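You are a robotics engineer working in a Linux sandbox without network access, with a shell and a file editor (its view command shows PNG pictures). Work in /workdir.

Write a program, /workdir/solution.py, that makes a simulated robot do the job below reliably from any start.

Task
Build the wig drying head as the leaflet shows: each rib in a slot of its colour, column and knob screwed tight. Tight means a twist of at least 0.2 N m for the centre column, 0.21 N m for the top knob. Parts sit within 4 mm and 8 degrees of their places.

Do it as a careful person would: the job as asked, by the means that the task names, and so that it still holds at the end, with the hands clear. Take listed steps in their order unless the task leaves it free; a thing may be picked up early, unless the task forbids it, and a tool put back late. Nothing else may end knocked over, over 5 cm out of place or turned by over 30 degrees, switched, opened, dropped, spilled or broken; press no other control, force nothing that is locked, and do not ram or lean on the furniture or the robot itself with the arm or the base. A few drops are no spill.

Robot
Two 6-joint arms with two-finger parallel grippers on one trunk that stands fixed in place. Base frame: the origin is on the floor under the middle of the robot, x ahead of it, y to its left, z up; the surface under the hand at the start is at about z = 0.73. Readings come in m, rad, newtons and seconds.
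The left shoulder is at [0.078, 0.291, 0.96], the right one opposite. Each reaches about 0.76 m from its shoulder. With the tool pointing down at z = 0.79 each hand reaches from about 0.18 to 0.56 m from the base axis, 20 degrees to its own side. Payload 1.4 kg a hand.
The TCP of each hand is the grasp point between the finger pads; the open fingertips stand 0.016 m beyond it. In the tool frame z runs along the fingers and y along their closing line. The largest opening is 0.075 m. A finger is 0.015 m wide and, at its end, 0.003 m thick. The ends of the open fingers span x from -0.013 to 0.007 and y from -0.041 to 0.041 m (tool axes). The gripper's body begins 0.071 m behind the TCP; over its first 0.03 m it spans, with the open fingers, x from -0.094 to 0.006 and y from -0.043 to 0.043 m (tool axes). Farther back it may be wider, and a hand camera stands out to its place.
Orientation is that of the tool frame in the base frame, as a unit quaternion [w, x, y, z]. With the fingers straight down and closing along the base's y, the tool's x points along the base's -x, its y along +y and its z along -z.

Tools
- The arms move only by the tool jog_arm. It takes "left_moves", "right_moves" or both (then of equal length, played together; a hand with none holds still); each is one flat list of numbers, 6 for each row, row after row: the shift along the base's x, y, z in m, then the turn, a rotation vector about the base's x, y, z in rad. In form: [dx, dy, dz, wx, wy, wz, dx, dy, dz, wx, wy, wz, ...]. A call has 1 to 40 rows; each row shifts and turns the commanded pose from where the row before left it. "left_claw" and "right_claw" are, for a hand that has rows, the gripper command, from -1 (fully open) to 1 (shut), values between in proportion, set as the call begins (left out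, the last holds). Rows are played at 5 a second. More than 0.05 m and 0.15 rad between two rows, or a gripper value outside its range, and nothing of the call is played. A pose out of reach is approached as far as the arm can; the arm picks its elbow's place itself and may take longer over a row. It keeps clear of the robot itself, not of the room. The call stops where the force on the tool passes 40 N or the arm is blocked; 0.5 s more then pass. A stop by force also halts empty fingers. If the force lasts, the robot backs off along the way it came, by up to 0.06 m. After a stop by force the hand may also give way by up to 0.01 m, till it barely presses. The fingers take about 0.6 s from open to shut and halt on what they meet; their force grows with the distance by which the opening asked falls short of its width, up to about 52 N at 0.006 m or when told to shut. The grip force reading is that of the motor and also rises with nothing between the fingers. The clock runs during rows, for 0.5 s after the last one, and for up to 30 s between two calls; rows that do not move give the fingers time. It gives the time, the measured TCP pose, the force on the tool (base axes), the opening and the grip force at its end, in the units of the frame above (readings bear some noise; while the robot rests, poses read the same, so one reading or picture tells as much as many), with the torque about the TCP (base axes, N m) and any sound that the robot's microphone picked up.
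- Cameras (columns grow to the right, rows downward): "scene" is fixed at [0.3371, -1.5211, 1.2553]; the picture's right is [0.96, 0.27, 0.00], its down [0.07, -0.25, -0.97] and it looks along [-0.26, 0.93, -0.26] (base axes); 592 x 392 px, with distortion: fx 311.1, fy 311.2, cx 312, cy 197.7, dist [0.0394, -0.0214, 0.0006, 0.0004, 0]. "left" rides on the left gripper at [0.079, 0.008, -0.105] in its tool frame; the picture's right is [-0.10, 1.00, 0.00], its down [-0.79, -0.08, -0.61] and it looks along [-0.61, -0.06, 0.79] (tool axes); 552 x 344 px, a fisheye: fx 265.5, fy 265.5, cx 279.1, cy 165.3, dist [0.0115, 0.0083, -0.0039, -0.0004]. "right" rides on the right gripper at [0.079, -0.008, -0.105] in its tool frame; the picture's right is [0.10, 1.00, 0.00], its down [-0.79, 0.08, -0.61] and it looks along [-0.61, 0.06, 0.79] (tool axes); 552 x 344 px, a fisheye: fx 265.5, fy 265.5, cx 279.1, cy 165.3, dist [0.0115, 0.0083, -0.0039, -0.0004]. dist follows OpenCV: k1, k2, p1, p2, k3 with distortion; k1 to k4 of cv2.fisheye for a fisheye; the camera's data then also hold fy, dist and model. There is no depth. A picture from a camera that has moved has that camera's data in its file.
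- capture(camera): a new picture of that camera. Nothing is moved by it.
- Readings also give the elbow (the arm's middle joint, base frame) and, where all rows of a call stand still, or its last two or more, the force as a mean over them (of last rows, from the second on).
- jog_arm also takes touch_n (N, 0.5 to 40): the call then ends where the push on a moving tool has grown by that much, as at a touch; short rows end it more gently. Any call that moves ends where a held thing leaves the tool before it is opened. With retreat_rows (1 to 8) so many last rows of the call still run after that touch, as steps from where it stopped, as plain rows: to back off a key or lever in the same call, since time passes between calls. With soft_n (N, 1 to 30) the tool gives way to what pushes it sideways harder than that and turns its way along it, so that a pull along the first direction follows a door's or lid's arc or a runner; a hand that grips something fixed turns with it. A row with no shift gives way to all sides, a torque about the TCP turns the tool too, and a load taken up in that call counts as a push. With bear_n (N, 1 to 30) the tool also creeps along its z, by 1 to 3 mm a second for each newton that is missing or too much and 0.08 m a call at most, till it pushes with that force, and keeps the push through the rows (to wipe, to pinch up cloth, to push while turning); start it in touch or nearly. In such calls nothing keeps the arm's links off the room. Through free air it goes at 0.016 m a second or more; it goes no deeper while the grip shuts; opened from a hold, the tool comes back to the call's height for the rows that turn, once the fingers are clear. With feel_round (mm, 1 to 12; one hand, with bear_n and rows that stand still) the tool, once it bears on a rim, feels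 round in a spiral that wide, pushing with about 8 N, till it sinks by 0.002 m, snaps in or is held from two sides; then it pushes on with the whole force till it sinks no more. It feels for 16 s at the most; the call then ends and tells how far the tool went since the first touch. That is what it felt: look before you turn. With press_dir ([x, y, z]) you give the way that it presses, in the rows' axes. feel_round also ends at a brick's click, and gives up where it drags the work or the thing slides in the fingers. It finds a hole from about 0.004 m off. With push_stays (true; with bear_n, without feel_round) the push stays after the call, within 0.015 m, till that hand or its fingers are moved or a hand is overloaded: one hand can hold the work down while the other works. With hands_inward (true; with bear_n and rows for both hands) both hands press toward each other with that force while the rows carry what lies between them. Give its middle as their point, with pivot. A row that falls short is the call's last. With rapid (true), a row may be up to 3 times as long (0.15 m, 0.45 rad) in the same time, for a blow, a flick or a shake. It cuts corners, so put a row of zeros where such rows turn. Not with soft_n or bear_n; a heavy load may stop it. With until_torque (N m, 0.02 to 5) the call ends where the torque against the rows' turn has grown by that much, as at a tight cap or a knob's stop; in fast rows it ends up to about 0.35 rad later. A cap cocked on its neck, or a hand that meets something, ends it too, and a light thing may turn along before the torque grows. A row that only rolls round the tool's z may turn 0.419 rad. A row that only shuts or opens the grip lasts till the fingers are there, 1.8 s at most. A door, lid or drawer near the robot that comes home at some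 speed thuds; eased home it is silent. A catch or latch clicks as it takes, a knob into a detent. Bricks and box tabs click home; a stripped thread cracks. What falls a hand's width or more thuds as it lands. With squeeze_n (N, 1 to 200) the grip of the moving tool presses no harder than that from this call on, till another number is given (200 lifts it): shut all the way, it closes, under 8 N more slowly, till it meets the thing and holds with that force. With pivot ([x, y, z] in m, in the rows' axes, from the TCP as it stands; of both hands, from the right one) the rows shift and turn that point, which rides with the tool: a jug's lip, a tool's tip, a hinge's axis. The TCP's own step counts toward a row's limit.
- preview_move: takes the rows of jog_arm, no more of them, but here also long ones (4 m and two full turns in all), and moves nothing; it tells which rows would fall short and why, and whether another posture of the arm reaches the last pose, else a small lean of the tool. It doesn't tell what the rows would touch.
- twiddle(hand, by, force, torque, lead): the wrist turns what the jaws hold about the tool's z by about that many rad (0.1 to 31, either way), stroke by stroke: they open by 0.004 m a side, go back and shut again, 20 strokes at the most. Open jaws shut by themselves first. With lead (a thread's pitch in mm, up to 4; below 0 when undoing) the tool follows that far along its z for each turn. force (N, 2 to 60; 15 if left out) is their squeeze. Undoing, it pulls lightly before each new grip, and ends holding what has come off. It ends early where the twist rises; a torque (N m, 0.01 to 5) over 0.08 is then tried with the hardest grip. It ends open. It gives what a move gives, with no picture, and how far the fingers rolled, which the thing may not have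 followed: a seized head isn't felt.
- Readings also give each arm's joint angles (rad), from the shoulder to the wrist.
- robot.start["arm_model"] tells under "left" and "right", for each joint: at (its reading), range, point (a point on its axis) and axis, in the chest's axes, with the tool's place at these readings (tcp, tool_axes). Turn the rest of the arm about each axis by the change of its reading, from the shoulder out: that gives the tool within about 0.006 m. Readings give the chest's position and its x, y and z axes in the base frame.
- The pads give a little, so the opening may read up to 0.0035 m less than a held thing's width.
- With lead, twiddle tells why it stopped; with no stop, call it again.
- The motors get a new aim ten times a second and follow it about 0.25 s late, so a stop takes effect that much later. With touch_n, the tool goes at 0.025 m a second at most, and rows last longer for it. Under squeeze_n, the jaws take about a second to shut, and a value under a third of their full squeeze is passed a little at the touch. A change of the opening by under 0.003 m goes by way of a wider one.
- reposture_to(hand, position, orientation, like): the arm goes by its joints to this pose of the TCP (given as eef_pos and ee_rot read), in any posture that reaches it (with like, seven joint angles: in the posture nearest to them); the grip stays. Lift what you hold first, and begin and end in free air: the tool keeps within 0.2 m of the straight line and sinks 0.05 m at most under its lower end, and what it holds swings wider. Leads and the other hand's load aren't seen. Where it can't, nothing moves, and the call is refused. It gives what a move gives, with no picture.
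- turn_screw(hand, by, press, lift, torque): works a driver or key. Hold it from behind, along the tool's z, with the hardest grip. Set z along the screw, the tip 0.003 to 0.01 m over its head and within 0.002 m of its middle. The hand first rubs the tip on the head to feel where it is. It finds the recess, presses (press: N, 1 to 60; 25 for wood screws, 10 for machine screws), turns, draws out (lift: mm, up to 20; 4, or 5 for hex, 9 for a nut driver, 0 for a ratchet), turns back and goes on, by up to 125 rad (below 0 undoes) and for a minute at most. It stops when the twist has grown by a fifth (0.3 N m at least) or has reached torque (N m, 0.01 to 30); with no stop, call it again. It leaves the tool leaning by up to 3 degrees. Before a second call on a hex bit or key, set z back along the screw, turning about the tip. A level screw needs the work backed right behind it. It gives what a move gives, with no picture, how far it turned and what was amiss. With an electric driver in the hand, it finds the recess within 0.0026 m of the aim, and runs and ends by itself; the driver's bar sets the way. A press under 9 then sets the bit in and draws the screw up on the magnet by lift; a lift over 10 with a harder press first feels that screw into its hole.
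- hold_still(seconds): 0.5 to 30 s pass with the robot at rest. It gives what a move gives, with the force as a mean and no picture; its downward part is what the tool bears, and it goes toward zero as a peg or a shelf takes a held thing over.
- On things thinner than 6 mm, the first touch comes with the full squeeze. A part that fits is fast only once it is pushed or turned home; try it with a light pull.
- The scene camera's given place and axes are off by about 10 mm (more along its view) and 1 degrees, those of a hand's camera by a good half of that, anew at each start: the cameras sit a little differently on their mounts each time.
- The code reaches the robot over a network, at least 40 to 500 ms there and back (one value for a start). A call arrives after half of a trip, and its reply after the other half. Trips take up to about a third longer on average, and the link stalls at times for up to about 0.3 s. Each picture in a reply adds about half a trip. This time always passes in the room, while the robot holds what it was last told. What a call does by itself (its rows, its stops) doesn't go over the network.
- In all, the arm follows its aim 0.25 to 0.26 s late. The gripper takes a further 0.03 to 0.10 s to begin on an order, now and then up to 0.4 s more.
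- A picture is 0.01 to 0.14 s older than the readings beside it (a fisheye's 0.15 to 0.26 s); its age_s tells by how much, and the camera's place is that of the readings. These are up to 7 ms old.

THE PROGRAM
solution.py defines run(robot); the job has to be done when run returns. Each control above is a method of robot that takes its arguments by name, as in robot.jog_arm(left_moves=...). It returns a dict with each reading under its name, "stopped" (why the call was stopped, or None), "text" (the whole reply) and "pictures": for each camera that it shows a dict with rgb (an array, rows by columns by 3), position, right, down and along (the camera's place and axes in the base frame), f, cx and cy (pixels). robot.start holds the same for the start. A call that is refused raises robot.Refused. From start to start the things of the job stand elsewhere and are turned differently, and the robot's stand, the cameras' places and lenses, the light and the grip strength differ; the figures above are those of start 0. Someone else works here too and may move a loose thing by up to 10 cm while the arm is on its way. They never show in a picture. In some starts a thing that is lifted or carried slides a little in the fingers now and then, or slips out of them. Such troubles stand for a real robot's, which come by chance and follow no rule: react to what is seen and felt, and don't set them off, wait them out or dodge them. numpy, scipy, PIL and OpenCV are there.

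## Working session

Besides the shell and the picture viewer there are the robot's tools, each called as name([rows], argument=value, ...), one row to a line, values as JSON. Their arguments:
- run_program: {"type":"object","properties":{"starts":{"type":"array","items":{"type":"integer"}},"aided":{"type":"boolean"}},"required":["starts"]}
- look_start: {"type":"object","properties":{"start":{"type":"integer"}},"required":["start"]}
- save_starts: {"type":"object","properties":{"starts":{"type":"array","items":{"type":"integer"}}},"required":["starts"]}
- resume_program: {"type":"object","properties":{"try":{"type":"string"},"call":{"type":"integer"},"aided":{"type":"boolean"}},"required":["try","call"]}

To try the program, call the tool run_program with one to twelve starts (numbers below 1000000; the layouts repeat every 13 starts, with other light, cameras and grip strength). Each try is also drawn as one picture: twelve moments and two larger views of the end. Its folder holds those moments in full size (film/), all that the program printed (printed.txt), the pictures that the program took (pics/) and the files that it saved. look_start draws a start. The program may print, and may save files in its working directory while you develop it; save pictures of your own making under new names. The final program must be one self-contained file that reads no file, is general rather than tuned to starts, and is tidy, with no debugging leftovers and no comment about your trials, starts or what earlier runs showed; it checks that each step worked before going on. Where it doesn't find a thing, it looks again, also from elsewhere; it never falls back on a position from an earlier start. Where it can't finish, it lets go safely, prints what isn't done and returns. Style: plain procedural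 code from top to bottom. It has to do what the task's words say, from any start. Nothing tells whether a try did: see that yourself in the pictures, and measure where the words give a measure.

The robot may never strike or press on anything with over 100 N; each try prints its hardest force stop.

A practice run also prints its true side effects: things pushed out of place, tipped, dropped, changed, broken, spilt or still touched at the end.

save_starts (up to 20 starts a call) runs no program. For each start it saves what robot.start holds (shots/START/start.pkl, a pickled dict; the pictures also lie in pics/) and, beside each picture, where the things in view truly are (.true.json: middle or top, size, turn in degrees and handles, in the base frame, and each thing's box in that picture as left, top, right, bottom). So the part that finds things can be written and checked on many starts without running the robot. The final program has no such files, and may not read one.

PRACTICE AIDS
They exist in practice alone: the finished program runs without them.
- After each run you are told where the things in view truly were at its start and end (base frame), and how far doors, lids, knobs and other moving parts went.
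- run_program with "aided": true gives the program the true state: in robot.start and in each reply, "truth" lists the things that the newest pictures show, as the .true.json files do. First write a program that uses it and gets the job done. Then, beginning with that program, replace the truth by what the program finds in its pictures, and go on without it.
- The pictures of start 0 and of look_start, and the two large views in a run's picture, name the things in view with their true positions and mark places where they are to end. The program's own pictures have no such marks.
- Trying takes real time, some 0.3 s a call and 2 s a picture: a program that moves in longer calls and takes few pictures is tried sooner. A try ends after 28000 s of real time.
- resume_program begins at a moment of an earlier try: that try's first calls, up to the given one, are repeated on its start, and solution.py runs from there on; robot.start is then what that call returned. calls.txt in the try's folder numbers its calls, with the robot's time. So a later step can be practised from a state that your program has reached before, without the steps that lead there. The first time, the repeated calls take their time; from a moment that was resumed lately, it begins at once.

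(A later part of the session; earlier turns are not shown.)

```bash
cd /workdir; cat src/c_find.py src/d_motion.py
```

```text
# ---------------------------------------------------------------- finding the parts

LOOSE = ("foot", "dish", "hub", "holder", "holder", "column", "crown", "sleeve", "knob")
ANYWHERE = ((.45, .05), .5)  # the middle and radius of the area within the hands' reach


def named(name):
    return [thing for thing in S["things"] if thing["name"] == name]


def new_thing(name, parent, place, shift=0, turn=0):
    return new_node(parent, place, shift, turn, name=name, shape=S["shapes"][name], support=None, proof=[],
                    play=(1, 3), area=ANYWHERE)


def without(things, thing):
    return [t for t in things if t is not thing]


def spot(view, name, centre, radius):
    """Places on the table where the view shows something of a part's colour and size, best first."""
    piece = S["shapes"][name][0]
    like = cv2.GaussianBlur(likeness(view, piece["colour"]), (0, 0), 1)
    corners = piece["corners"][ConvexHull(piece["corners"]).vertices]
    steps = np.arange(-radius, radius, max(.003, corners[:, 0].max() / 7))
    places = np.stack(np.meshgrid(steps, steps, 0), -1).reshape(-1, 3)
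    places = places[norm(places, axis=1) < radius] + [centre[0], centre[1], TABLE]
    uv = project(view, places + UP * corners[:, 2].mean())
    near = norm(places - view["eye"][:3, 3], axis=1) < .6
    places = places[near & in_picture(view, uv) & (sample(cv2.dilate(like, np.ones((9, 9))), uv) > .6)]
    pixels = np.stack(np.meshgrid(*[np.arange(0, n, 4.) for n in view["size"]]), -1)
    free = shows(view, view["eye"][:3, 3] + .19 * rays(view, pixels.reshape(-1, 2)), obstacles_to_sight([]))
    free = cv2.erode(free.reshape(pixels.shape[:2]).astype(np.float32), np.ones((2, 2)))
    ways = np.array([(np.cos(a), np.sin(a)) for a in np.arange(16) * np.pi / 8])

    def mean(image, at):
        weight = sample(free, at / 4)
        return (sample(image, at) * weight).sum(1) / (weight.sum(1) + 1)

    found = []
    for yaw in (range(0, 180, 12) if piece["half"] else [0]) if len(places) else ():
        uv = project(view, places[:, None] + put(level(yaw=yaw), corners))
        rim = np.take_along_axis(uv, np.argmax(uv @ ways.T, 1)[..., None], 1)
        rim = np.concatenate([rim, (rim + np.roll(rim, 1, 1)) / 2], 1)
        middle = uv.mean(1, keepdims=True)
        inner = np.concatenate([middle + (rim - middle) * share for share in (.45, .85)], 1)
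        outer = rim + (rim - middle) * .1 + unit(rim - middle) * 4
        score = mean(like, inner) - mean(like, outer) - .7 * (1 - mean(likeness(view, "table"), outer))
        found += zip(score * np.minimum(1, sample(free, outer / 4).mean(1) / .7), places, [yaw] * len(places))
    best = []
    for score, place, yaw in sorted(found, key=lambda f: -f[0]):
        if score < .2 or len(best) == 3:
            break
        if all(norm(place - T[:3, 3]) > .05 for T in best):
            best.append(level(*place, yaw))
    return best


def overlaps(thing):
    middle = put(pose(thing), thing["shape"][0]["corners"].mean(0))
    return any(distance(t["shape"][0], put(inv(pose(t)), middle * [1, 1, 0] + UP * (TABLE + .002))) < .012
               for t in S["things"] if t["parent"] is S["table"] and t is not thing)


def turn_hub(view, hub):
    """Turns the hub's model so that its marks lie on their colours."""
    spots = np.array([(r, y, 12) for r in (43, 50, 57) for y in (-6, 6)]) * MM

    def score(yaw):
        return sum(sample(likeness(view, colour), project(view, put(pose(hub) @ level(yaw=yaw + 45 * k), spots))).sum()
                   for k, colour in enumerate(SLOT_COLOURS))

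    hub["place"] = hub["place"] @ level(yaw=max(range(0, 180, 2), key=score))


def claim(view, thing):
    """Puts a missing thing's model at the first spotted place that the view bears out."""
    last_yaw = yaw_of(pose(thing))
    S["things"].append(thing)
    for T in spot(view, thing["name"], *thing["area"]):
        T = T @ level(yaw=180 * round((last_yaw - yaw_of(T)) / 180) if thing["name"] == "holder" else last_yaw)
        attach(thing, S["table"], inv(pose(S["table"])) @ T, [60, 60, 0], [0, 0, 10])
        if thing["name"] == "hub":
            turn_hub(view, thing)
        if overlaps(thing) or in_sight(view, thing) < .6:
            continue
        result = fit(view, [thing], widest=6)
        if any(e["support"] > (.4 if thing["name"] == "holder" else .55) for e in result["edges"]):
            accept(result)
            thing["proof"] = [view["eye"][:3, 3]]
            S["missing"] = without(S["missing"], thing)
            return
    S["things"].pop()


def read_holder(view, holder):
    """Adds the ribs that stand in a holder, if the view tells their colours and the way they face."""
    readings = []
    for yaw in (0, 180):
        solids, ribs = obstacles_to_sight(), []
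        slots = [level(0, y * MM, 6 * MM, yaw) for y in (-67.5, -22.5, 22.5, 67.5)]
        for slot in sorted(slots, key=lambda T: norm((pose(holder) @ T - view["eye"])[:3, 3])):
            probe, scores = dict(parent=holder, place=slot, at=holder["at"]), []
            for colour in BULGE:
                edge = outline(view, probe, S["shapes"][colour], solids + [(pose(probe), S["shapes"][colour][0])])
                scores.append((match_roughly(view, edge, 1.5)["score"] * min(1, edge["weight"].sum() / 40), colour))
            (second, _), (best, colour) = sorted(scores)[1:]
            ribs.append((best - max(second, 0), colour, slot))
            solids.append((pose(probe), S["shapes"][colour][0]))
        readings.append((sum(rib[0] for rib in ribs), ribs))
    (worse, _), (better, ribs) = sorted(readings, key=lambda r: r[0])
    if better > worse + .3 and min(rib[0] for rib in ribs) > .15:
        S["things"] += [new_thing(colour, holder, slot, .4, 1) for _, colour, slot in ribs]
        holder["read"] = True


def discover(view):
    """Adds the missing things that the view shows."""
    known, before = len(S["things"]), S["P"].copy()
    for thing in S["missing"]:
        claim(view, thing)
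    for _ in range(2 * (len(S["things"]) > known)):  # once more all together, counting the view only once
        S["P"] = before.copy()
        for thing in S["things"][known:]:
            doubt(thing, [60, 60, 0], [0, 0, 10])
        accept(fit(view, S["things"], widest=6))
    for holder in named("holder"):
        if not holder.get("read"):
            read_holder(view, holder)


def lose(thing, radius):
    thing["area"] = (pose(thing)[:2, 3], radius) if len(thing["proof"]) > 1 else ANYWHERE
    S["things"] = without(S["things"], thing)
    S["missing"].append(thing)


def look(hand):
    """Takes a picture, corrects the filter by it and keeps count of the things on the table."""
    view = view_of(hand, S["robot"].capture(camera=hand)["pictures"][hand])
    if S["tool"][hand].get("support") is None:
        find_fingers(view)
    standing = [t for t in S["things"] if t["parent"] is S["table"]]
    for thing in standing:
        doubt(thing, [.15, .15, 0], [0, 0, .1], add=True)
    view["edges"] = believe(view)
    eye = view["eye"][:3, 3]
    for thing in standing:
        family = [e for e in view["edges"] if rides_on(e["node"], thing)]
        if not family or norm(pose(thing)[:3, 3] - eye) > .55:
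            continue
        support = np.average([e["support"] for e in family], weights=[e["weight"].sum() for e in family])
        if support > .5 and all(norm(eye - earlier) > .06 for earlier in thing["proof"][:2]):
            thing["proof"].append(eye)
        elif support < .25 and in_sight(view, thing) > .6:
            lose(thing, .13)
    discover(view)
    return view


def read_post(views):
    """Finds how the foot's flat post is turned, from views that the filter has already taken in."""
    foot, post = named("foot")[0], S["shapes"]["post"]

    def score(yaw):
        probe, total = dict(parent=foot, place=level(yaw=yaw), at=foot["at"]), 0
        for view in views:
            edge = outline(view, probe, post, view["solids"])
            match(view, edge, 2.5)
            miss = ((project(view, put(pose(probe), edge["P"])) - edge["hit"]) * edge["normal"]).sum(1)
            worth = edge["weight"] * edge["good"]
            total += max(np.sum(worth * np.exp(-((miss - shift * edge["normal"] @ edge["normal"][0]) / .5) ** 2))
                         for shift in np.arange(-1, 1.1, .25)) / edge["weight"].sum() ** .5 if len(miss) else 0
        return total

    foot["place"] = foot["place"] @ level(yaw=max(range(0, 180, 3), key=score))
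    doubt(foot, [1, 1, 0], [0, 0, 2.5])
    foot["shape"] = [foot["shape"][0], post[0], foot["shape"][2]]


# ---------------------------------------------------------------- keeping clear

class Trouble(Exception):
    """A step did not work out."""


def skin(corners, spacing):
    """Points all over the surface of a convex hull."""
    points = []
    for a, b, c in corners[ConvexHull(corners).simplices]:
        n = int(max(norm(a - b), norm(b - c), norm(a - c)) / spacing) + 1
        points += [(i * a + j * b + (n - i - j) * c) / n for i in range(n + 1) for j in range(n + 1 - i)]
    points = np.vstack([corners, points])
    return points[np.unique(np.round(points / spacing), axis=0, return_index=True)[1]]


@lru_cache(None)
def gripper_skin(opening_mm, fine):
    spacings = np.array([20] + [4, 10, 16] * 2) * MM * (1 if fine else 2)
    return np.vstack([skin(piece["corners"], spacing)
                      for piece, spacing in zip(gripper_shape(opening_mm * MM)[1], spacings)])


def load_of(hand):
    """The outline points of what a hand holds, in its tool axes."""
    held = S["held"][hand]
    back = inv(pose(S["tool"][hand]))
    return np.vstack([np.zeros((0, 3))] + [put(back @ pose(t), piece["edges"][::3, :3]) for t in S["things"]
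                                           if held is not None and rides_on(t, held) for piece in t["shape"]])


def body(hand, Q, opening, load, fine=False):
    """Spheres (centres for each row of Q, radii) that cover an arm: upper arm, forearm, hand and load."""
    T, joints, _ = chain(hand, np.atleast_2d(Q) + S["arm"][hand]["bias"])
    T = T @ S["tool"][hand]["place"]
    links = [joints[:, 0] - UP * .03, joints[:, 0] + UP * .02]
    links += [joints[:, k] + (joints[:, k + 1] - joints[:, k]) * share
              for k, n in ((1, 7), (2, 7), (3, 2), (4, 1)) for share in np.arange(n) / n]
    camera = [(0, 0, -.16), (.04, 0, -.14), (.081, .008 if hand == "left" else -.008, -.11)]
    points = np.vstack([camera, gripper_skin(round(opening / MM), fine), load])
    radii = np.r_[[.045] * 2, [.04] * 7, [.048] * 7, [.038] * 3, .03, .03, .024, np.zeros(len(points) - 3)]
    return np.concatenate([np.stack(links, 1), put(T, points)], 1), radii


def gaps_to_things(centres, radii, things):
    gaps = np.full(centres.shape[:2], .06)
    flat = centres.reshape(-1, 3)
    low = np.flatnonzero(flat[:, 2] < TABLE + .31)
    for thing in things:
        T = pose(thing)
        k = low[np.abs(flat[low, 0] - T[0, 3]) < .18]
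        k = k[np.abs(flat[k, 1] - T[1, 3]) < .18]
        P = put(inv(T), flat[k])
        for piece in (p for p in thing["shape"] if "grid" in p):
            margin = .035 + radii[k % len(radii), None]
            near = ((P > piece["corners"].min(0) - margin) & (P < piece["corners"].max(0) + margin)).all(1)
            gaps.flat[k[near]] = np.minimum(gaps.flat[k[near]], distance(piece, P[near]) - radii[k[near] % len(radii)])
    return gaps.min(1)


def gaps_to_robot(hand, centres, radii, rival=None):
    """Gaps to the trunk, the arm's own upper part and the other arm at the readings in rival."""
    ahead, own = centres[:, 19:], radii[19:]
    plate = norm(np.maximum(np.abs(ahead - [0, 0, .83]) - [.165, .43, .027], 0), axis=-1) - own
    gaps = [plate.min(1), (np.hypot(centres[..., 0], centres[..., 1]) - radii - .05).min(1)]
    gaps += [(norm(ahead[:, :60] - centres[:, k:k + 1], axis=-1) - own[:60] - radii[k]).min(1) for k in (0, 1, 3, 5)]
    if rival is not None:
        other = OTHER[hand]
        points, sizes = body(other, rival, S["arm"][other]["opening"], load_of(other))
        sizes = np.append(np.tile(sizes, len(points)), 0)
        far, k = cKDTree(points.reshape(-1, 3)).query(centres, distance_upper_bound=.14)
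        gaps.append((far - sizes[k] - radii - .012).min(1))
    return np.min(gaps, 0)


def clearance(hand, Q, opening=None, load=None, skip=(), rival=None, fine=False):
    """For each row of Q, the gaps to the table, to the things that are not skipped and to the robot."""
    opening = S["arm"][hand]["opening"] if opening is None else opening
    centres, radii = body(hand, Q, opening, load_of(hand) if load is None else load, fine)
    things = [t for t in S["things"] if not any(rides_on(t, s) for s in [*skip, *S["tool"].values()])]
    return np.c_[(centres[:, 2:, 2] - radii[2:]).min(1) - TABLE, gaps_to_things(centres, radii, things),
                 gaps_to_robot(hand, centres, radii, rival)]


# ---------------------------------------------------------------- moving

def note(reply):
    """Takes in a reply's readings. The tool's pose reads finer than the joints do, so both are used."""
    S["reply"] = reply
    for hand, arm in S["arm"].items():
        q = np.array(reply[hand + "_joint angles"])[JOINTS]
        T, points, axes = chain(hand, q[None])
        weight = np.array([8, 8, 8, .7, .7, .7])
        J = jacobian(T, points, axes)[0] * weight[:, None]
        q += np.linalg.solve(J.T @ J + np.eye(6), J.T @ (gap(T[0], told_pose(reply, hand)) * weight))
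        change = np.abs(q - arm["q"]).max()
        if change > .002:
            doubt(S["tool"][hand], min(.4 + 4 * change, 1.5), min(.06 + .6 * change, .25), add=True)
            if S["held"][hand] is not None:
                doubt(S["held"][hand], .15, .15, add=True)
        arm.update(q=q, opening=round(reply[hand + "_opening"], 4))


def rows_between(hand, aims, speed):
    """Rows for jog_arm that follow straight lines in joint space."""
    fine = np.vstack([np.linspace(a, b, 25) for a, b in zip(aims, aims[1:])])
    T = chain(hand, fine)[0]
    steps = gap(T[:-1], T[1:])
    length = np.maximum(norm(steps[:, :3], axis=1) / .048, norm(steps[:, 3:], axis=1) / .145)
    time = np.r_[0, np.cumsum(length / speed + 1e-9)]
    ticks = np.linspace(0, time[-1], int(time[-1]) + 2)
    T = chain(hand, np.array([np.interp(ticks, time, q) for q in fine.T]).T)[0]
    return gap(T[:-1], T[1:])


def let_rest(hand):
    """Notes that the robot has set the hand's command to where the hand is."""
    arm = S["arm"][hand]
    arm.update(aim=arm["q"], goal=arm["q"], lead=np.zeros(6))


def play(hand, rows, opening=None, **options):
    if opening is not None:
        options[hand + "_claw"] = float(np.clip(1 - 2 * opening / OPEN, -1, 1))
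    for first in range(0, len(rows), 40):
        reply = S["robot"].jog_arm(**{hand + "_moves": rows[first:first + 40].ravel().tolist()}, **options)
        note(reply)
        if reply["stopped"] or hand + " hand out of reach" in reply["text"]:
            let_rest(hand)
            raise Trouble(f"the {hand} hand was stopped: {reply['stopped'] or 'out of reach'}")


def drive(hand, Q, speed=1, opening=None, lift=0, pause=(), check=False):
    """Leads the joints through the readings Q, aiming ahead by their slack and against a weight of lift newtons."""
    arm = S["arm"][hand]
    rows, aim, last, lead = [], arm["aim"], arm["q"], arm["lead"]
    for k, q in enumerate(Q):
        lead = np.where(np.abs(q - last) > .001, np.sign(q - last) * SLACK, lead)
        ahead = lead + arm["trim"] + lift * jacobian(*chain(hand, q[None]))[0, 2] / SPRING
        early = aim + (lead - arm["lead"]) * (k == 0) + (q - last) * .1
        rows += [rows_between(hand, [aim, early, q + ahead], speed), np.zeros((int(k in pause), 6))]
        aim, last = q + ahead, q
    rows = np.vstack(rows)
    if check and "fall short" in S["robot"].preview_move(**{hand + "_moves": rows[:40].ravel().tolist()})["text"]:
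        raise Trouble(f"the {hand} arm cannot go that way")
    arm.update(aim=aim, goal=last, lead=lead)
    play(hand, rows, opening)


def reachable(hand, poses):
    Q, room = joints_for(hand, poses)
    if room.min() < 0:
        raise Trouble(f"out of the {hand} arm's reach")
    return Q


def glide(hand, poses, speed=.4, **options):
    """Leads the tool along straight lines through true poses."""
    way, last = [], pose(S["tool"][hand])
    for T in poses:
        step = gap(last, T)
        n = int(max(norm(step[:3]) / .025, norm(step[3:]) / .15)) + 1
        way += [frame(last[:3, 3] + step[:3] * s, rot(step[3:] * s) @ last[:3, :3]) for s in np.arange(1, n + 1) / n]
        last = T
    drive(hand, reachable(hand, way), speed, **options)


def settle(hand, goal, onward=-UP):
    """Brings the tool to a true pose, with every joint already moving the way that it will go on."""
    q, on = reachable(hand, [goal, shifted(goal, onward * .005)])
    arm = S["arm"][hand]
    back = np.where(on < q, -1, 1) * .007 + (on - q) * .7
    drive(hand, [q - back, q - back / 2, q], .5, pause=[0])
    arm["trim"] = np.clip(arm["trim"] + .7 * (q - arm["q"]), -.03, .03)


def set_fingers(hand, opening):
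    play(hand, np.zeros((1, 6)), opening)


def find_way(hand, goal, opening):
    """Readings to pass through on a clear way to the goal: the shortest over a set of random via points."""
    arm = S["arm"][hand]
    start, load, rival = arm["q"], load_of(hand), S["arm"][OTHER[hand]]["q"]
    lever = np.array([.45, .45, .35, .2, .15, .1])
    ends = np.array([start, goal])

    def gaps(Q):
        return clearance(hand, Q, max(opening, arm["opening"]), load, rival=rival) + [0, 0, .012]

    at_ends = gaps(ends)

    def clear(Q):
        apart = norm((Q[:, None] - ends) * lever, axis=-1)[..., None]
        needed = np.minimum(.024, (at_ends - .003 + .25 * apart).min(1))
        T = tool_poses(hand, Q)
        out = np.hypot(T[:, 0, 3] + .1, T[:, 1, 3] * .7)
        bound = np.hypot(*((tool_poses(hand, ends)[:, :2, 3] + [.1, 0]) * [1, .7]).T).max()
        return (gaps(Q) >= needed).all(1) & (out < max(bound + .02, .66))

    nodes, blocked, passed = ends, set(), set()
    for spread in (0, .04, .08, .15, .25):
        if spread:
            share = S["dice"].choice([0, 0, 1, 1, .3, .5, .7], (50, 1))
            vias = start + (goal - start) * share + S["dice"].normal(0, spread, (50, 6)) * [1, 1, 1.5, 2, 1, 2]
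            vias[:, 1] -= S["dice"].uniform(0, .5, 50)
            vias = np.clip(vias, arm["low"] + .08, arm["high"] - .08)
            nodes = np.vstack([nodes, vias[clear(vias) & (vias[:, 2] > .55)]])
        for _ in range(25):
            lengths = norm((nodes[:, None] - nodes) * lever, axis=-1) + .03
            for i, j in blocked:
                lengths[i, j] = lengths[j, i] = 0
            before = dijkstra(lengths, indices=1, return_predecessors=True)[1]
            if before[0] < 0:
                break
            way = [0]
            while way[-1] != 1:
                way.append(before[way[-1]])
            for i, j in zip(way, way[1:]):
                if (i, j) not in passed and not clear(np.linspace(nodes[i], nodes[j], int(lengths[i, j] / .015))).all():
                    blocked.add((i, j))
                    break
                passed.add((i, j))
            else:
                return nodes[way[1:]]
    raise Trouble(f"no clear way for the {hand} hand")


def travel(hand, goal, opening=None):
    arm = S["arm"][hand]
    way = find_way(hand, goal, arm["opening"] if opening is None else opening)
    arm["trim"] = arm["trim"] * .6
    drive(hand, way, opening=opening, pause=range(len(way)), check=True)


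def rest(hand):
    side = 1 if hand == "left" else -1
    travel(hand, reachable(hand, pointing([.3, .32 * side, 1.02], 0, 10))[0])


def make_room(hand, Q):
    """Sends the other hand to its rest if it is near any of these readings of the hand."""
    if clearance(hand, Q, rival=S["arm"][OTHER[hand]]["q"])[:, 2].min() < min(.035, clearance(hand, Q)[:, 2].min()):
        rest(OTHER[hand])


def viewpoints(hand, focus, nearest, farthest, rival=None, lowest=TABLE):
    """Clear readings from which the hand's camera looks at the focus past the fingers, nearest first."""
    arm, dice = S["arm"][hand], S["dice"]
    bearing = np.degrees(np.arctan2(*(focus - arm["base"])[1::-1]))
    poses = np.array([pointing([0, 0, 0], bearing + heading, pitch)
                      for heading, pitch in dice.uniform([-120, -20], [120, 70], (400, 2))])
    sight = unit(dice.uniform([-.42, -.15, 1], [-.1, .15, 1], (400, 3))) * dice.uniform(nearest, farthest, (400, 1))
    poses[:, :3, 3] = focus - (poses[:, :3, :3] @ (sight + S["camera"][hand]["place"][:3, 3])[..., None])[..., 0]
    poses = poses[(poses[:, 2, 3] > lowest) & (np.hypot(poses[:, 0, 3] + .1, poses[:, 1, 3] * .7) < .66)]
    Q, room = joints_for(hand, poses)
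    Q = Q[room > .08]
    Q = Q[np.argsort(np.abs(Q - arm["q"]).max(1))][:120]
    others = np.vstack([S["arm"][OTHER[hand]]["q"]] + ([] if rival is None else list(rival)))
    return Q[(clearance(hand, Q, OPEN, rival=others) > [.03, .03, .02]).all(1)] if len(Q) else Q
```

```bash
cd /workdir; cat src/e_search.py src/f_handle.py src/g_run.py
```

```text
# ---------------------------------------------------------------- looking around

@contextmanager
def imagining(readings):
    """Lets the models of the arms stand at other readings for a while."""
    real, P = {hand: S["arm"][hand]["q"] for hand in readings}, S["P"].copy()
    for hand, q in readings.items():
        S["arm"][hand]["q"] = q
    yield
    for hand, q in real.items():
        S["arm"][hand]["q"] = q
    S["P"] = P


def look_at(hand, points, nearest=.27, farthest=.38, lowest=.93, avoid=()):
    """Looks from a place that shows as many of the points as can be, away from the places in avoid."""
    def worth(q):
        with imagining({hand: q}):
            view = blind_view(hand)
            share = shows(view, points, obstacles_to_sight()).mean()
        fresh = min([norm(view["eye"][:3, 3] - eye) for eye in avoid] + [.15]) / .15
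        return share + fresh - .1 * np.abs(q - S["arm"][hand]["q"]).max()

    Q = viewpoints(hand, points.mean(0), nearest, farthest, lowest=lowest)[:40]
    if not len(Q):
        raise Trouble(f"no place for the {hand} hand to look from")
    travel(hand, max(Q, key=worth), OPEN if S["held"][hand] is None else None)
    return look(hand)


def find_all(tries=12):
    """Looks, from ever new places, until every loose thing has been seen from two of them."""
    tried = []
    for attempt in range(tries):
        unsure = [t for t in S["things"] if t["parent"] is S["table"]
                  and (len(t["proof"]) < 2 or (t["name"] == "holder" and not t.get("read")))]
        if unsure and (attempt % 3 < 2 or not S["missing"]):
            thing = unsure[attempt // 3 % len(unsure)]
            points = put(pose(thing), thing["shape"][0]["edges"][::6, :3] * 1.1) + UP * .002
        elif S["missing"]:
            thing = S["missing"][attempt % len(S["missing"])]
            centre, radius = thing["area"] = ANYWHERE if attempt > 4 else thing["area"]
            centre = np.clip(centre + S["dice"].uniform(-1, 1, 2) * max(radius - .15, 0), [.2, -.4], [.75, .5])
            points = np.c_[centre + S["dice"].uniform(-.11, .11, (80, 2)), np.full(80, TABLE + .02)]
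        else:
            return
        side = points[:, 1].mean() + S["dice"].uniform(-.1, .1)
        try:
            view = look_at("left" if side > 0 else "right", points, .27, .42, avoid=tried + thing["proof"][:1])
            tried.append(view["eye"][:3, 3])
        except Trouble as trouble:
            print(trouble)


def survey():
    """Scans the table from above with both hands, then makes sure of what has been seen."""
    S["missing"] = [new_thing(name, S["table"], np.eye(4)) for name in LOOSE]
    for hand in HANDS:
        side = 1 if hand == "left" else -1
        if pose(S["tool"][hand])[1, 3] * side < .1:
            rest(hand)
    for hand, *place in (("left", (.26, .19, 1.02), -15, 0), ("left", (.27, .44, 1.02), -55, -5),
                         ("right", (.37, -.15, 1.02), 20, 10), ("right", (.46, -.3, 1), 5, 15)):
        travel(hand, reachable(hand, pointing(*place))[0], OPEN)
        look(hand)
    find_all(20)


def the(name):
    if not named(name):
        raise Trouble(f"the {name} is not to be found")
    return named(name)[0]


def inspect_post():
    foot, views = the("foot"), []
    points = put(pose(foot), [(x, y, z) for x in (-.012, .012) for y in (-.012, .012) for z in (.04, .07, .1)])
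    for hand in HANDS:
        views.append(look_at(hand, points, .19, .25, TABLE + .1))
        views[-1]["solids"] = obstacles_to_sight(without(S["things"], foot))
    read_post(views)


# ---------------------------------------------------------------- choosing how to hold a part

PINCH = level(z=-.009)  # from the point that the fingertips close on to the tool
ROUND = {"dish": (15.5, 33), "sleeve": (29, 32), "hub": (23.5, 35.6), "column": (85, 24.7), "crown": (9.5, 67.6),
         "knob": (10.5, 30)}  # the height at which a part is gripped and its width there, in mm
SPINS = range(0, 360, 15)
# For each part: what it goes onto, the height of its seat there, the heights above the seat at which it
# first touches and at which it is free, and the height of its own mouth, in mm.
MOUNTS = {"dish": ("foot", 13, 85.3, 99, 0), "sleeve": ("foot", 30.7, 67.6, 81.3, 0), "hub": ("foot", 70.7, 27.6, 41.3, 0),
          "column": ("foot", 97, 15, 15, 0), "crown": ("column", 96.8, 18.2, 25, 7), "knob": ("column", 109.6, 12.4, 12.4, 0),
          **dict.fromkeys(BULGE, ("hub", 0, 12, 12, 0))}
THREADED = {"column": .3, "knob": .31}  # the twist to aim for, in N m


def grips(name):
    """Ways to hold a part: tool poses in its own axes, the width between the fingers, and a cost for each."""
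    if name in ROUND:
        height, width = ROUND[name]
        ways = [(pointing([0, 0, height * MM], spin, pitch), abs(pitch) / 150)
                for pitch in range(-20, 101, 10) for spin in SPINS]
    else:
        width, ways = 5, []
        profile = RIB_PROFILE[:, :2] + np.outer(RIB_PROFILE[:, 2], [BULGE[name], 0])
        for outer, inner in RIB_SPANS:
            x, z = (profile[outer] + profile[inner]) / 2 * MM
            ways += [(pointing([x, 0, z], heading, pitch) @ level(z=.004), z * 4 + abs(pitch) / 300)
                     for heading in (0, 180) for pitch in range(-20, 101, 10)]
    return np.array([way[0] for way in ways]) @ PINCH, width * MM, np.array([way[1] for way in ways])


def opening_for(width):
    return min(OPEN, width + .016)


def drawn_back(T, length=.045):
    return T @ level(z=-length)


def standing_cost(hand, poses, opening, aim):
    """A cost for each stack of poses that the hand is to pass through, the first being at the thing aimed for."""
    Q, room = joints_for(hand, poses)
    Q, room = Q.reshape(len(poses), -1, 6), room.reshape(len(poses), -1).min(1)
    cost = np.where(room > .04, .06 / np.maximum(room, .04), np.inf)
    for k in range(Q.shape[1]):
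        good = np.flatnonzero(cost < np.inf)
        if len(good):
            gaps = clearance(hand, Q[good, k], opening, np.zeros((0, 3)), skip=aim, fine=k == 0)
            cost[good] += np.where((gaps > [.0005, .0012, 0]).all(1), (.003 / (gaps[:, 1:] + .002)).sum(1), np.inf)
    return cost


def pick_cost(hand, thing, G, width):
    T = pose(thing) @ G
    return standing_cost(hand, np.stack([T, drawn_back(T), shifted(T, UP * .022)], 1), opening_for(width), [])


def place_cost(hand, thing, seats, G, width):
    """The cost of mounting a part, for each grip and each of its seats."""
    base, _, _, free, _ = MOUNTS[thing["name"]]
    T = (pose(the(base)) @ np.array(seats)[None] @ G[:, None]).reshape(-1, 4, 4)
    cost = np.full(len(T), np.inf)
    upright = T[:, 2, 2] < (-.997 if thing["name"] in THREADED else .2)
    T = T[upright]
    if len(T):
        poses = np.stack([T, drawn_back(T, .035), shifted(T, UP * (free * MM + .015))], 1)
        cost[upright] = standing_cost(hand, poses, min(OPEN, width + .008), [thing])
    return cost.reshape(len(G), -1)


def apart(held, G, width):
    """How near the two grippers come if one holds a part by the grip held and the other takes it by each of G."""
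    points = gripper_skin(round(opening_for(width) / MM), False)
    points = np.vstack([points, [(.1, 0, -.11), (.08, 0, -.085), (0, 0, -.2)]])
    tree = cKDTree(np.vstack([put(held, points), put(drawn_back(held), points)]))
    return np.minimum(*(tree.query(put(T, points), distance_upper_bound=.05)[0].min(1) for T in (G, drawn_back(G))))


def meeting(giver, held, grip, width):
    """Readings of both arms at which a part can change hands, with a cost; None if there are none."""
    taker, dice = OTHER[giver], S["dice"]
    side = 1 if giver == "left" else -1
    spots = dice.uniform([.3, -.16, .9, -130, -10, -25], [.5, .16, 1.08, 60, 90, 25], (500, 6))
    T = np.array([pointing([x, y, z], heading * side, pitch) @ level(yaw=roll) for x, y, z, heading, pitch, roll in spots])
    U = T @ inv(held) @ grip
    near = (U[:, 2, 2] < .1) & (U[:, 1, 2] * side > -.5)
    T, U = T[near], U[near]
    if not len(T):
        return None
    (QT, room_t), (QU, room_u) = joints_for(giver, T), joints_for(taker, U)
    room = np.minimum(room_t, room_u)
    order = np.argsort(.2 / np.maximum(room, .01) + .2 * np.abs(QT - S["arm"][giver]["q"]).max(1) + 9 * (room < .15))
    for k in order[:12]:
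        back, room_back = joints_for(taker, drawn_back(U[k]))
        if min(room[k], room_back[0], joints_for(giver, drawn_back(T[k]))[1][0]) < .15:
            continue
        gaps = np.vstack([clearance(giver, QT[k]), clearance(taker, np.vstack([QU[k], back]), opening_for(width))])
        if (gaps > [.04, .03, .015]).all():
            with imagining({giver: QT[k]}):
                if clearance(taker, QU[k], opening_for(width), rival=QT[k])[0, 2] > .002:
                    return QT[k], QU[k]
    return None


def choose(thing, seats):
    """Plans the hands and grips that take a part to a seat: a list of one (hand, grip) or, with a hand-over, two."""
    G, width, liking = grips(thing["name"])
    picks = {hand: pick_cost(hand, thing, G, width) + liking / 2 + thing.get(hand, 0) for hand in HANDS}
    places = {hand: place_cost(hand, thing, seats, G, width).min(1) + liking for hand in HANDS}
    if thing["name"] in ROUND and thing["name"] != "hub":  # a round part may end turned any way
        places = {hand: np.repeat(cost.reshape(-1, len(SPINS)).min(1), len(SPINS)) for hand, cost in places.items()}
    hand = min(HANDS, key=lambda h: (picks[h] + places[h]).min())
    if (picks[hand] + places[hand]).min() < np.inf:
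        return [(hand, G[np.argmin(picks[hand] + places[hand])])]
    pairs = []
    for giver in HANDS:
        takes = np.flatnonzero(places[OTHER[giver]] < np.inf)
        for first in np.argsort(picks[giver])[:10] if len(takes) else ():
            if picks[giver][first] < np.inf:
                room = apart(G[first], G[takes], width)
                pairs += [(picks[giver][first] + places[OTHER[giver]][second] + .03 / min(gap, .05), giver, first, second)
                          for second, gap in zip(takes, room) if gap > .02]
    for _, giver, first, second in sorted(pairs)[:30]:
        if meeting(giver, G[first], G[second], width) is not None:
            return [(giver, G[first]), (OTHER[giver], G[second])]
    raise Trouble(f"no way to take the {thing['name']} to its place")


# ---------------------------------------------------------------- taking and letting go

def in_view(thing):
    return any(thing is t for t in S["things"]) and (thing["support"] or 0) > .4


def close_in(hand, thing, grip, width, eyes):
    """Brings the open fingers round a part by sight and shuts them."""
    tool = S["tool"][hand]
    planned = pose(thing) @ grip
    standoff = reachable(hand, drawn_back(planned))[0]
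    travel(hand, standoff, opening_for(width))
    for length in (.02, 0):
        seen = False
        for eye in eyes:
            look(eye)
            seen |= in_view(thing)
        if not seen or norm(gap(planned, pose(thing) @ grip)[:3]) > .015:
            glide(hand, [drawn_back(pose(tool), .01)])
            raise Trouble(f"the {thing['name']} is not where it was")
        goal = drawn_back(pose(thing) @ grip, length)
        glide(hand, [goal], .35)
    for _ in range(3):
        if norm(gap(pose(tool), goal)[:3]) < .0012:
            break
        S["arm"][hand]["trim"] += .7 * (S["arm"][hand]["goal"] - S["arm"][hand]["q"])
        drive(hand, reachable(hand, goal))
    set_fingers(hand, 0)
    if abs(S["arm"][hand]["opening"] + .001 - width) > .0035:
        set_fingers(hand, opening_for(width))
        glide(hand, [drawn_back(pose(tool))])
        raise Trouble(f"the fingers did not close on the {thing['name']}")
    place = inv(pose(tool)) @ pose(thing)
    place[1, 3] = inv(grip)[1, 3]
    attach(thing, tool, place, 1.2, 1.2, play=(5, 7))
    S["held"][hand] = thing


def relax(hand):
    """Takes the push off the hand, so that it stays where it is when it lets go."""
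    arm = S["arm"][hand]
    rows = rows_between(hand, [arm["aim"], arm["q"] + arm["trim"]], 1)
    arm.update(aim=arm["q"] + arm["trim"], goal=arm["q"], lead=np.zeros(6))
    play(hand, rows)


def let_go(hand, extra=.012):
    S["held"][hand] = None
    set_fingers(hand, min(OPEN, S["arm"][hand]["opening"] + extra))
    glide(hand, [drawn_back(pose(S["tool"][hand]), .035)])


def check_hold(hand, width):
    if abs(S["arm"][hand]["opening"] + .001 - width) > .0035:
        raise Trouble(f"the {S['held'][hand]['name']} has slipped from the fingers")


def pick(hand, thing, grip):
    width = grips(thing["name"])[1]
    make_room(hand, reachable(hand, [pose(thing) @ grip, drawn_back(pose(thing) @ grip)]))
    close_in(hand, thing, grip, width, [hand])
    relax(hand)
    glide(hand, [shifted(pose(S["tool"][hand]), UP * .024)], .25)
    check_hold(hand, width)


def hand_over(giver, thing, grip):
    taker, width = OTHER[giver], grips(thing["name"])[1]
    readings = meeting(giver, inv(thing["place"]), grip, width) or meeting(giver, inv(thing["place"]), grip, width)
    if readings is None:
        raise Trouble("no place to change hands")
    make_room(giver, readings[0])
    travel(giver, readings[0])
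    close_in(taker, thing, grip, width, [taker])
    relax(taker)
    let_go(giver, .016)
    check_hold(taker, width)


# ---------------------------------------------------------------- mounting

def watch(observer, thing, base, readings):
    """Brings the free hand's camera to where it best tells how the held part stands to its base."""
    worker = OTHER[observer]
    nodes = [t for t in S["things"] if rides_on(t, the("foot"))] + [thing]

    def unsure(q):
        with imagining({worker: readings[0], observer: q}):
            S["P"] = expected.copy()
            P = foresee(observer, nodes)
            mouth = pose(thing)[:3, 3]
            twist = twist_of(thing) - twist_of(base)
            A = np.vstack([twist[:3] + cross(twist[3:].T, mouth).T, twist[3:] * .02])
            spread = np.diag(A @ P @ A.T) @ [1, 1, .3, 1, 1, thing["name"] not in ROUND or thing["name"] == "hub"]
        return np.sqrt(spread) + .03 * MM * np.abs(q - S["arm"][observer]["q"]).max()

    with imagining({worker: readings[0]}):
        for node in (thing, *S["tool"].values()):
            doubt(node, 2, .8, add=True)
        expected, focus = foresee(worker, nodes), pose(thing)[:3, 3] + UP * .015
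    Q = viewpoints(observer, focus, .19, .29, readings)
    if not len(Q):
        raise Trouble(f"no place for the {observer} hand to watch from")
    travel(observer, min(Q[::1 + len(Q) // 30], key=unsure), OPEN)


def over_seat(thing, base, seat, height, lean=0, tilt=0, offset=0):
    """The tool pose that holds a part so many mm above its seat, tilted and set off toward the yaw lean."""
    mouth = UP * MOUNTS[thing["name"]][4] * MM
    toward = level(yaw=lean)[:3, 0]
    T = turned(np.eye(4), cross(UP, toward) * np.radians(tilt), mouth)
    return pose(base) @ seat @ shifted(T, (UP * height + toward * offset) * MM) @ inv(thing["place"])


def standing(thing, base, seat):
    """Where a part's mouth is, in mm from its seat, and by how many degrees the part leans there."""
    T = inv(pose(base) @ seat) @ pose(thing)
    mouth = UP * MOUNTS[thing["name"]][4] * MM
    return (put(T, mouth) - mouth) / MM, np.degrees(np.arccos(min(1, T[2, 2])))


def line_up(hand, thing, goal):
    """Brings the held part to a pose by sight of both cameras; goal() gives the tool pose for it."""
    def miss():
        step = gap(pose(thing), goal() @ thing["place"])
        return max(norm(step[:2]), abs(step[2]) / 3, norm(step[3:]) * .035)

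    for attempt in range(4):
        for _ in range(3):
            settle(hand, goal())
            if miss() < .0007:
                break
        look(OTHER[hand])
        seen = in_view(thing)
        look(hand)
        if not seen and not in_view(thing):
            raise Trouble(f"the {thing['name']} is not seen in the fingers")
        if miss() < .0009:
            return


def thread_in(hand, thing, base, seat):
    """Starts a part into its seat: tilted, one side dips in and is drawn against its stop, then it is set upright."""
    name = thing["name"]
    touch = MOUNTS[name][2]
    peg = name in BULGE
    lean = {"hub": 35, "dish": 0, "sleeve": 0}.get(name, 40 if peg else 0) - (0 if peg else yaw_of(seat))
    for attempt in range(6):
        tilt, offset = (8, -2) if peg else (7, 2)
        pull = -np.sign(offset) * 7

        def at(height, tilt, offset):
            return over_seat(thing, base, seat, touch + height, lean, tilt, offset)

        line_up(hand, thing, lambda: at(6, tilt, offset))
        glide(hand, [at(-3, tilt, offset)], .15)
        glide(hand, [at(-4, tilt, pull), at(-7, 0, pull), at(-9, 0, 0)], .15)
        if standing(thing, base, seat)[0][2] < touch - 3.5:
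            return
        relax(hand)
        glide(hand, [shifted(pose(S["tool"][hand]), UP * .008)])
        lean += 180 if attempt % 2 else 0
    raise Trouble(f"the {name} does not go in")


def mount(hand, thing, seats):
    name = thing["name"]
    base, free = the(MOUNTS[name][0]), MOUNTS[name][3]
    if name in ROUND and name != "hub":
        seats = [seats[0] @ level(yaw=spin) for spin in SPINS]
    cost = place_cost(hand, thing, seats, inv(thing["place"])[None], S["arm"][hand]["opening"] + .001)[0]
    if cost.min() == np.inf:
        raise Trouble(f"the {name} cannot be mounted as it is held")
    seat = seats[np.argmin(cost)]
    readings = reachable(hand, [over_seat(thing, base, seat, h) for h in (MOUNTS[name][2] + 6, free + 15, 0)]
                         + [drawn_back(over_seat(thing, base, seat, 0), .035)])
    watch(OTHER[hand], thing, base, readings)
    travel(hand, readings[1])
    look(OTHER[hand])
    look(hand)
    thread_in(hand, thing, base, seat)
    glide(hand, [over_seat(thing, base, seat, -5)], .25)
    relax(hand)
    attach(thing, base, seat, 1, 1.5, play=(2, 3))
    let_go(hand)
    look(OTHER[hand])
    off, lean = standing(thing, base, seat)
    if not in_view(thing) or norm(off) > 2.5 or lean > 5:
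        raise Trouble(f"the {name} does not sit in its place")


def free_seats(name):
    if name not in BULGE:
        return [level(z=MOUNTS[name][1] * MM, yaw=yaw) for yaw in ((0, 180) if name == "hub" else (0,))]
    hub = the("hub")
    seats = [level(yaw=45 * k) @ level(SLOT_RADIUS) for k, colour in enumerate(SLOT_COLOURS) if colour == name]
    return [T for T in seats if not any(t["parent"] is hub and norm((t["place"] - T)[:2, 3]) < .015 for t in S["things"])]


def install(thing):
    seats = free_seats(thing["name"])
    plan = choose(thing, seats)
    pick(plan[0][0], thing, plan[0][1])
    if len(plan) > 1:
        hand_over(plan[0][0], thing, plan[1][1])
    mount(plan[-1][0], thing, seats)


# ---------------------------------------------------------------- bringing the foot within reach of both hands

WORKPLACE = np.array([.315, .035])
FOOT_WEIGHT = 13  # newtons


def bring_foot():
    """Carries the foot, just clear of the table, to where both hands reach over the finished head."""
    foot = the("foot")
    here = pose(foot)
    bearing = np.degrees(np.arctan2(*(WORKPLACE - S["arm"]["left"]["base"][:2])[::-1]))
    turn = (bearing - yaw_of(here)) % 45 - 22.5
    goal = level(*WORKPLACE, TABLE, yaw_of(here) + turn)
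    G = np.array([pointing([0, 0, .075], heading, pitch) @ PINCH for heading in range(0, 360, 90) for pitch in range(0, 51, 5)])
    widths, pitches = np.repeat([.014, .009] * 2, 11), np.tile(range(0, 51, 5), 4)
    costs = {}
    for hand in HANDS:
        costs[hand] = standing_cost(hand, np.stack([here @ G, drawn_back(here @ G)], 1), .03, []) + pitches / 60
        costs[hand] += standing_cost(hand, np.stack([goal @ G, drawn_back(goal @ G)], 1), .03, [foot])
    hand = min(HANDS, key=lambda h: costs[h].min())
    if costs[hand].min() == np.inf:
        raise Trouble("no way to carry the foot")
    grip, width = G[np.argmin(costs[hand])], widths[np.argmin(costs[hand])]
    tool = S["tool"][hand]
    make_room(hand, reachable(hand, [here @ grip, goal @ grip]))
    close_in(hand, foot, grip, width, [hand])
    relax(hand)
    held = pose(tool)
    there = goal @ inv(foot["place"])
    glide(hand, [shifted(held, UP * .012)], .2, lift=FOOT_WEIGHT)
    glide(hand, [shifted(there, UP * .012)], .3, lift=FOOT_WEIGHT)
    glide(hand, [there], .2)
    relax(hand)
    T = pose(foot)
    attach(foot, S["table"], inv(pose(S["table"])) @ level(T[0, 3], T[1, 3], TABLE, yaw_of(T)), [4, 4, 0], [0, 0, 2])
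    let_go(hand, .016)
    look(hand)


# ---------------------------------------------------------------- the job

def next_rib():
    ribs = [t for t in S["things"] if t["name"] in BULGE and t["parent"] is not the("hub")]
    return min(ribs, key=lambda t: min(norm((pose(t)[:3, 3] - arm["base"])[:2]) for arm in S["arm"].values()))


STEPS = ["post", "dish", "foot", "sleeve", "hub", "column"] + ["rib"] * 8 + ["crown", "knob"]


def do(step):
    find_all()
    if step == "post":
        inspect_post()
    elif step == "foot":
        bring_foot()
    else:
        install(next_rib() if step == "rib" else the(step))


def run(robot):
    wake(robot)
    survey()
    for step in STEPS:
        do(step)
```

```bash
cd /workdir; cat dev.py fake.py build.py u1.py; ls runs runs/012* | head -60
```

```text
"""offline helpers: exec the sources into this namespace"""
import glob, pickle, json, time, sys, os
os.environ.setdefault('OMP_NUM_THREADS','1'); os.environ.setdefault('OPENBLAS_NUM_THREADS','1')
for _f in sorted(glob.glob('/workdir/src/[a-y]_*.py')):
    exec(compile(open(_f).read(), _f, 'exec'))
np.set_printoptions(precision=2, suppress=True, linewidth=170)
NAMES={'iron foot':'foot','drip dish':'dish','neck sleeve':'sleeve','slotted hub':'hub','centre column':'column','crown ring':'crown','top knob':'knob','narrow rib':'yellow','medium rib':'purple','wide rib':'pink','rib holder':'holder'}
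def truth_pose(t):
    n=NAMES[t['name']]; T=level(*t['centre'][:2],t['foot_top_z'][0],t['yaw']+(90 if n=='holder' else 0))
    if n in BULGE: T=T@level(-BULGE[n]/2*MM)
    return n,T
def truth_of(start):
    best=[]
    for f in glob.glob(f'/workdir/shots/{start}/pics/*.true.json'):
        for t in json.load(open(f))['things']:
            if not any(b['name']==t['name'] and b['centre']==t['centre'] for b in best): best.append(t)
    return [truth_pose(t) for t in best]
class Stub:
    class Refused(Exception): pass
    def __init__(s,start): s.start=start
def draw(rgb,view,edges=None,scale=2,text='',flip=True):
    im=cv2.resize(np.ascontiguousarray(rgb[:,:,::-1]),None,fx=scale,fy=scale,interpolation=cv2.INTER_CUBIC)
    im=(255*(im/255.)**.75).astype(np.uint8)
    if edges is None:
        solids=obstacles_to_sight()
        edges=[outline(view,t,t['shape'],solids) for t in S['things']]+[outline(view,S['tool'][view['hand']],gripper_shape(S['arm'][view['hand']]['opening'])[0],[])]
    labels=[]
    for e in edges:
        if not len(e['P']): continue
        uv=project(view,put(pose(e['node']),e['P']))
        ok=(np.abs(e['miss'])<1)&(e['good']>.3) if 'miss' in e else np.ones(len(uv),bool)
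        for p,o in zip((uv+.5)*scale-.5,ok):
            cv2.circle(im,(int(p[0]*16),int(p[1]*16)),12,(0,255,0) if o else (0,0,255),-1,cv2.LINE_AA,4)
        s=e['node'].get('support')
        if s is not None: labels.append((uv.mean(0)*scale,'%s %.2f'%(e['node'].get('name','')[:4],s)))
    if flip: im=np.ascontiguousarray(im[::-1,::-1])
    for p,l in labels:
        if flip: p=np.array(im.shape[1::-1])-p
        cv2.putText(im,l,(int(p[0])-20,int(p[1])),0,.4,(255,255,0),1,cv2.LINE_AA)
    cv2.putText(im,text,(5,16),0,.55,(0,255,255),1,cv2.LINE_AA)
    return im
def tile(ims,cols,path='/workdir/v/a.png'):
    h=max(i.shape[0] for i in ims); w=max(i.shape[1] for i in ims)
    c=np.zeros(((len(ims)+cols-1)//cols*h,cols*w,3),np.uint8)
    for k,i in enumerate(ims): c[(k//cols)*h:(k//cols)*h+i.shape[0],(k%cols)*w:(k%cols)*w+i.shape[1]]=i
    cv2.imwrite(path,c)
def take(reply):
    for h in HANDS:
        if h+'_joint angles' in reply:
            q=np.array(reply[h+'_joint angles'])[JOINTS]
            if np.abs(q-S['arm'][h]['q']).max()>.003: doubt(S['tool'][h],1.5,.25,add=True)
            S['arm'][h].update(q=q,opening=reply[h+'_opening'])
def add_truth(items,shift=3,turn=2):
    for n,T in items:
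        t=new_node(S['table'],inv(pose(S['table']))@T,[shift,shift,0],[0,0,turn],name=n,shape=S['shapes'][n]); S['things'].append(t)
"""planner test: kinematic fake robot, perfect knowledge"""
from dev import *
import traceback
class Fake:
    class Refused(Exception): pass
    def __init__(s,start): s.start=start; s.clock=0; s.calls=0; s.looks=0; s.open={h:.075 for h in HANDS}; s.width=None
    def preview_move(s,**k): return {'text':'ok'}
    def jog_arm(s,**k):
        s.calls+=1; r={'stopped':None,'text':''}
        for h in HANDS:
            a=S['arm'][h]; q=a['q']
            if h+'_moves' in k:
                rows=np.reshape(k[h+'_moves'],(-1,6)); s.clock+=len(rows)*.2+.8
                assert norm(rows[:,:3],axis=1).max()<=.05 and norm(rows[:,3:],axis=1).max()<=.15
                q=a['goal']
            if h+'_claw' in k:
                s.open[h]=(1-k[h+'_claw'])/2*OPEN or s.width-.001
            T=chain(h,q[None])[0][0]; x,y,z,w=Rotation.from_matrix(T[:3,:3]).as_quat()
            r.update({h+'_joint angles':np.insert(q,2,0),h+'_eef_pos':T[:3,3],h+'_ee_rot':[w,x,y,z],h+'_opening':s.open[h]})
        return r
def look(hand):
    S['robot'].looks+=1
    for t in S['things']: t['support']=1
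    S['P']=S['P']*.3
    return blind_view(hand)
def read_post(v):
    f=the('foot'); f['shape']=[f['shape'][0],S['shapes']['post'][0],f['shape'][2]]
_ci=close_in
def close_in(hand,thing,grip,width,eyes):
    S['robot'].width=width; T=pose(thing)@grip; q=joints_for(hand,T)
    print('   take',hand[0],thing['name'],'at',(grip[:3,3]*1e3).round(),'pitch %.0f head %.0f'%(np.degrees(np.arccos(-T[2,2])),np.degrees(np.arctan2(T[1,2]-T[1,0],T[0,2]-T[0,0]))),T[:3,3],'room',q[1],flush=True)
    _ci(hand,thing,grip,width,eyes)
_ti=thread_in
def thread_in(hand,thing,base,seat):
    T=over_seat(thing,base,seat,0); q=joints_for(hand,T); o=pose(S['camera'][OTHER[hand]])[:3,3]-pose(thing)[:3,3]
    print('   put ',hand[0],'slot %.0f'%yaw_of(pose(base)@seat),'pitch %.0f head %.0f'%(np.degrees(np.arccos(-T[2,2])),np.degrees(np.arctan2(T[1,2]-T[1,0],T[0,2]-T[0,0]))),'room',q[1],'gaps',clearance(hand,q[0],load=np.zeros((0,3)),fine=True)[0]*1e3,'eye',o*1e3,flush=True)
    _ti(hand,thing,base,seat)
def setup(k):
    s=pickle.load(open(f'shots/{k}/start.pkl','rb')); R=Fake(s); wake(R); tr=truth_of(k)
    add_=[(n,T) for n,T in tr if n not in BULGE and n!='holder']
    if not any(n=='knob' for n,_ in add_): add_.append(('knob',level(.18,.42,TABLE)))
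    if not any(n=='sleeve' for n,_ in add_): add_.append(('sleeve',level(.22,.30,TABLE)))
    for n,T in add_:
        t=new_thing(n,S['table'],inv(pose(S['table']))@T,[1,1,0],[0,0,1]); t['proof']=[0,0]; S['things'].append(t)
    for side in (1,-1):
        ribs=[(n,T) for n,T in tr if n in BULGE and T[1,3]*side>.1*side]
        assert len(ribs)==4,(k,side,len(ribs))
        H=level(*np.mean([T[:2,3] for _,T in ribs],0),TABLE,yaw_of(ribs[0][1]))
        h=new_thing('holder',S['table'],inv(pose(S['table']))@H,[1,1,0],[0,0,1]); h.update(proof=[0,0],read=True); S['things'].append(h)
        S['things']+=[new_thing(n,h,inv(H)@T,.4,1) for n,T in ribs]
    return R
if __name__=='__main__':
  for k in map(int,sys.argv[1:]):
    R=setup(k); t0=time.time()
    try:
        for st in STEPS:
            t1=time.time(); c=R.clock; do(st); print(k,st,'cpu %.1f sim %.0f'%(time.time()-t1,R.clock-c),flush=True)
    except Trouble as e: print('TROUBLE',k,st,e); print(''.join(traceback.format_tb(e.__traceback__)[-4:]))
    print('total',k,'cpu %.0f sim %.0f calls %d looks %d'%(time.time()-t0,R.clock,R.calls,R.looks))
import glob,sys
parts=sorted(glob.glob('/workdir/src/[a-y]_*.py'))
s=''.join(open(f).read() for f in parts)
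for tail in sys.argv[1:]: s+='\n'+open(tail).read()
open('/workdir/solution.py','w').write(s)
compile(s,'solution.py','exec'); print(len(s.split('\n')),'lines')
from dev import *
ims=[]
for k in map(int,sys.argv[1:]):
    s=pickle.load(open(f'shots/{k}/start.pkl','rb')); t0=time.time(); wake(Stub(s)); 
    tr=truth_of(k); out=[]
    for h in HANDS:
        v=view_of(h,s['pictures'][h]); find_fingers(v); believe(v); discover(v); e=believe(v)
        ims.append(draw(s['pictures'][h]['rgb'],v,e,1.6,f'{k} {h}'))
    for t in S['things']:
        T=pose(t); d,U=min([(norm(T[:2,3]-U[:2,3]),U) for m,U in tr if m==t['name']] or [(9,T)],key=lambda a:a[0])
        out.append('%s %d'%(t['name'],d*1e3)+(' y%d'%((yaw_of(T)-yaw_of(U)+90)%180-90) if t['name'] in('hub','holder') else '')+(' y%d'%((yaw_of(T)-yaw_of(U)+180)%360-180) if t['name'] in BULGE else ''))
    print(k,'%.1f'%(time.time()-t0),', '.join(out))
tile(ims[:8],2)
runs:
002_start0
003_start0
004_start0
005_start0
006_start0
007_start0
008_start0
009_start1
009_start2
009_start3
010_start0
011_start1
012_start1

runs/012_start1:
calls.txt
e1.pkl
film
film.png
pics
printed.txt
solution.py
```

View /workdir/start0/pics/000_scene.png

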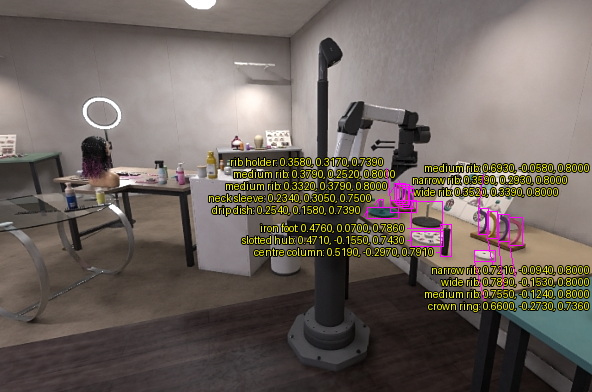

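```bash
cd /workdir; sed -i 's/^from dev import \*/exec(open("\/workdir\/dev.py").read())/' fake.py; timeout 550 python3 fake.py 0 2>&1 | tail -70
```

```text
0 post cpu 0.7 sim 5
   take l dish at [ 3.  1. 24.] pitch 20 head -40 [0.26 0.16 0.75] room [0.7]
   put  l slot 56 pitch 20 head 71 room [0.53] gaps [ 19.91   7.   211.04] eye [   6.44 -234.38   63.56]
0 dish cpu 3.4 sim 26
   take l foot at [ 0.  0. 84.] pitch 0 head -109 [0.48 0.07 0.81] room [0.42]
0 foot cpu 1.1 sim 26
   take l sleeve at [ 2.  0. 38.] pitch 10 head -66 [0.23 0.3  0.77] room [0.49]
TROUBLE 0 sleeve no clear way for the left hand
  File "/workdir/fake.py", line 32, in close_in
    _ci(hand,thing,grip,width,eyes)
    ~~~^^^^^^^^^^^^^^^^^^^^^^^^^^^^
  File "/workdir/src/f_handle.py", line 141, in close_in
    travel(hand, standoff, opening_for(width))
    ~~~~~~^^^^^^^^^^^^^^^^^^^^^^^^^^^^^^^^^^^^
  File "/workdir/src/d_motion.py", line 233, in travel
    way = find_way(hand, goal, arm["opening"] if opening is None else opening)
  File "/workdir/src/d_motion.py", line 228, in find_way
    raise Trouble(f"no clear way for the {hand} hand")

total 0 cpu 9 sim 58 calls 29 looks 12
```

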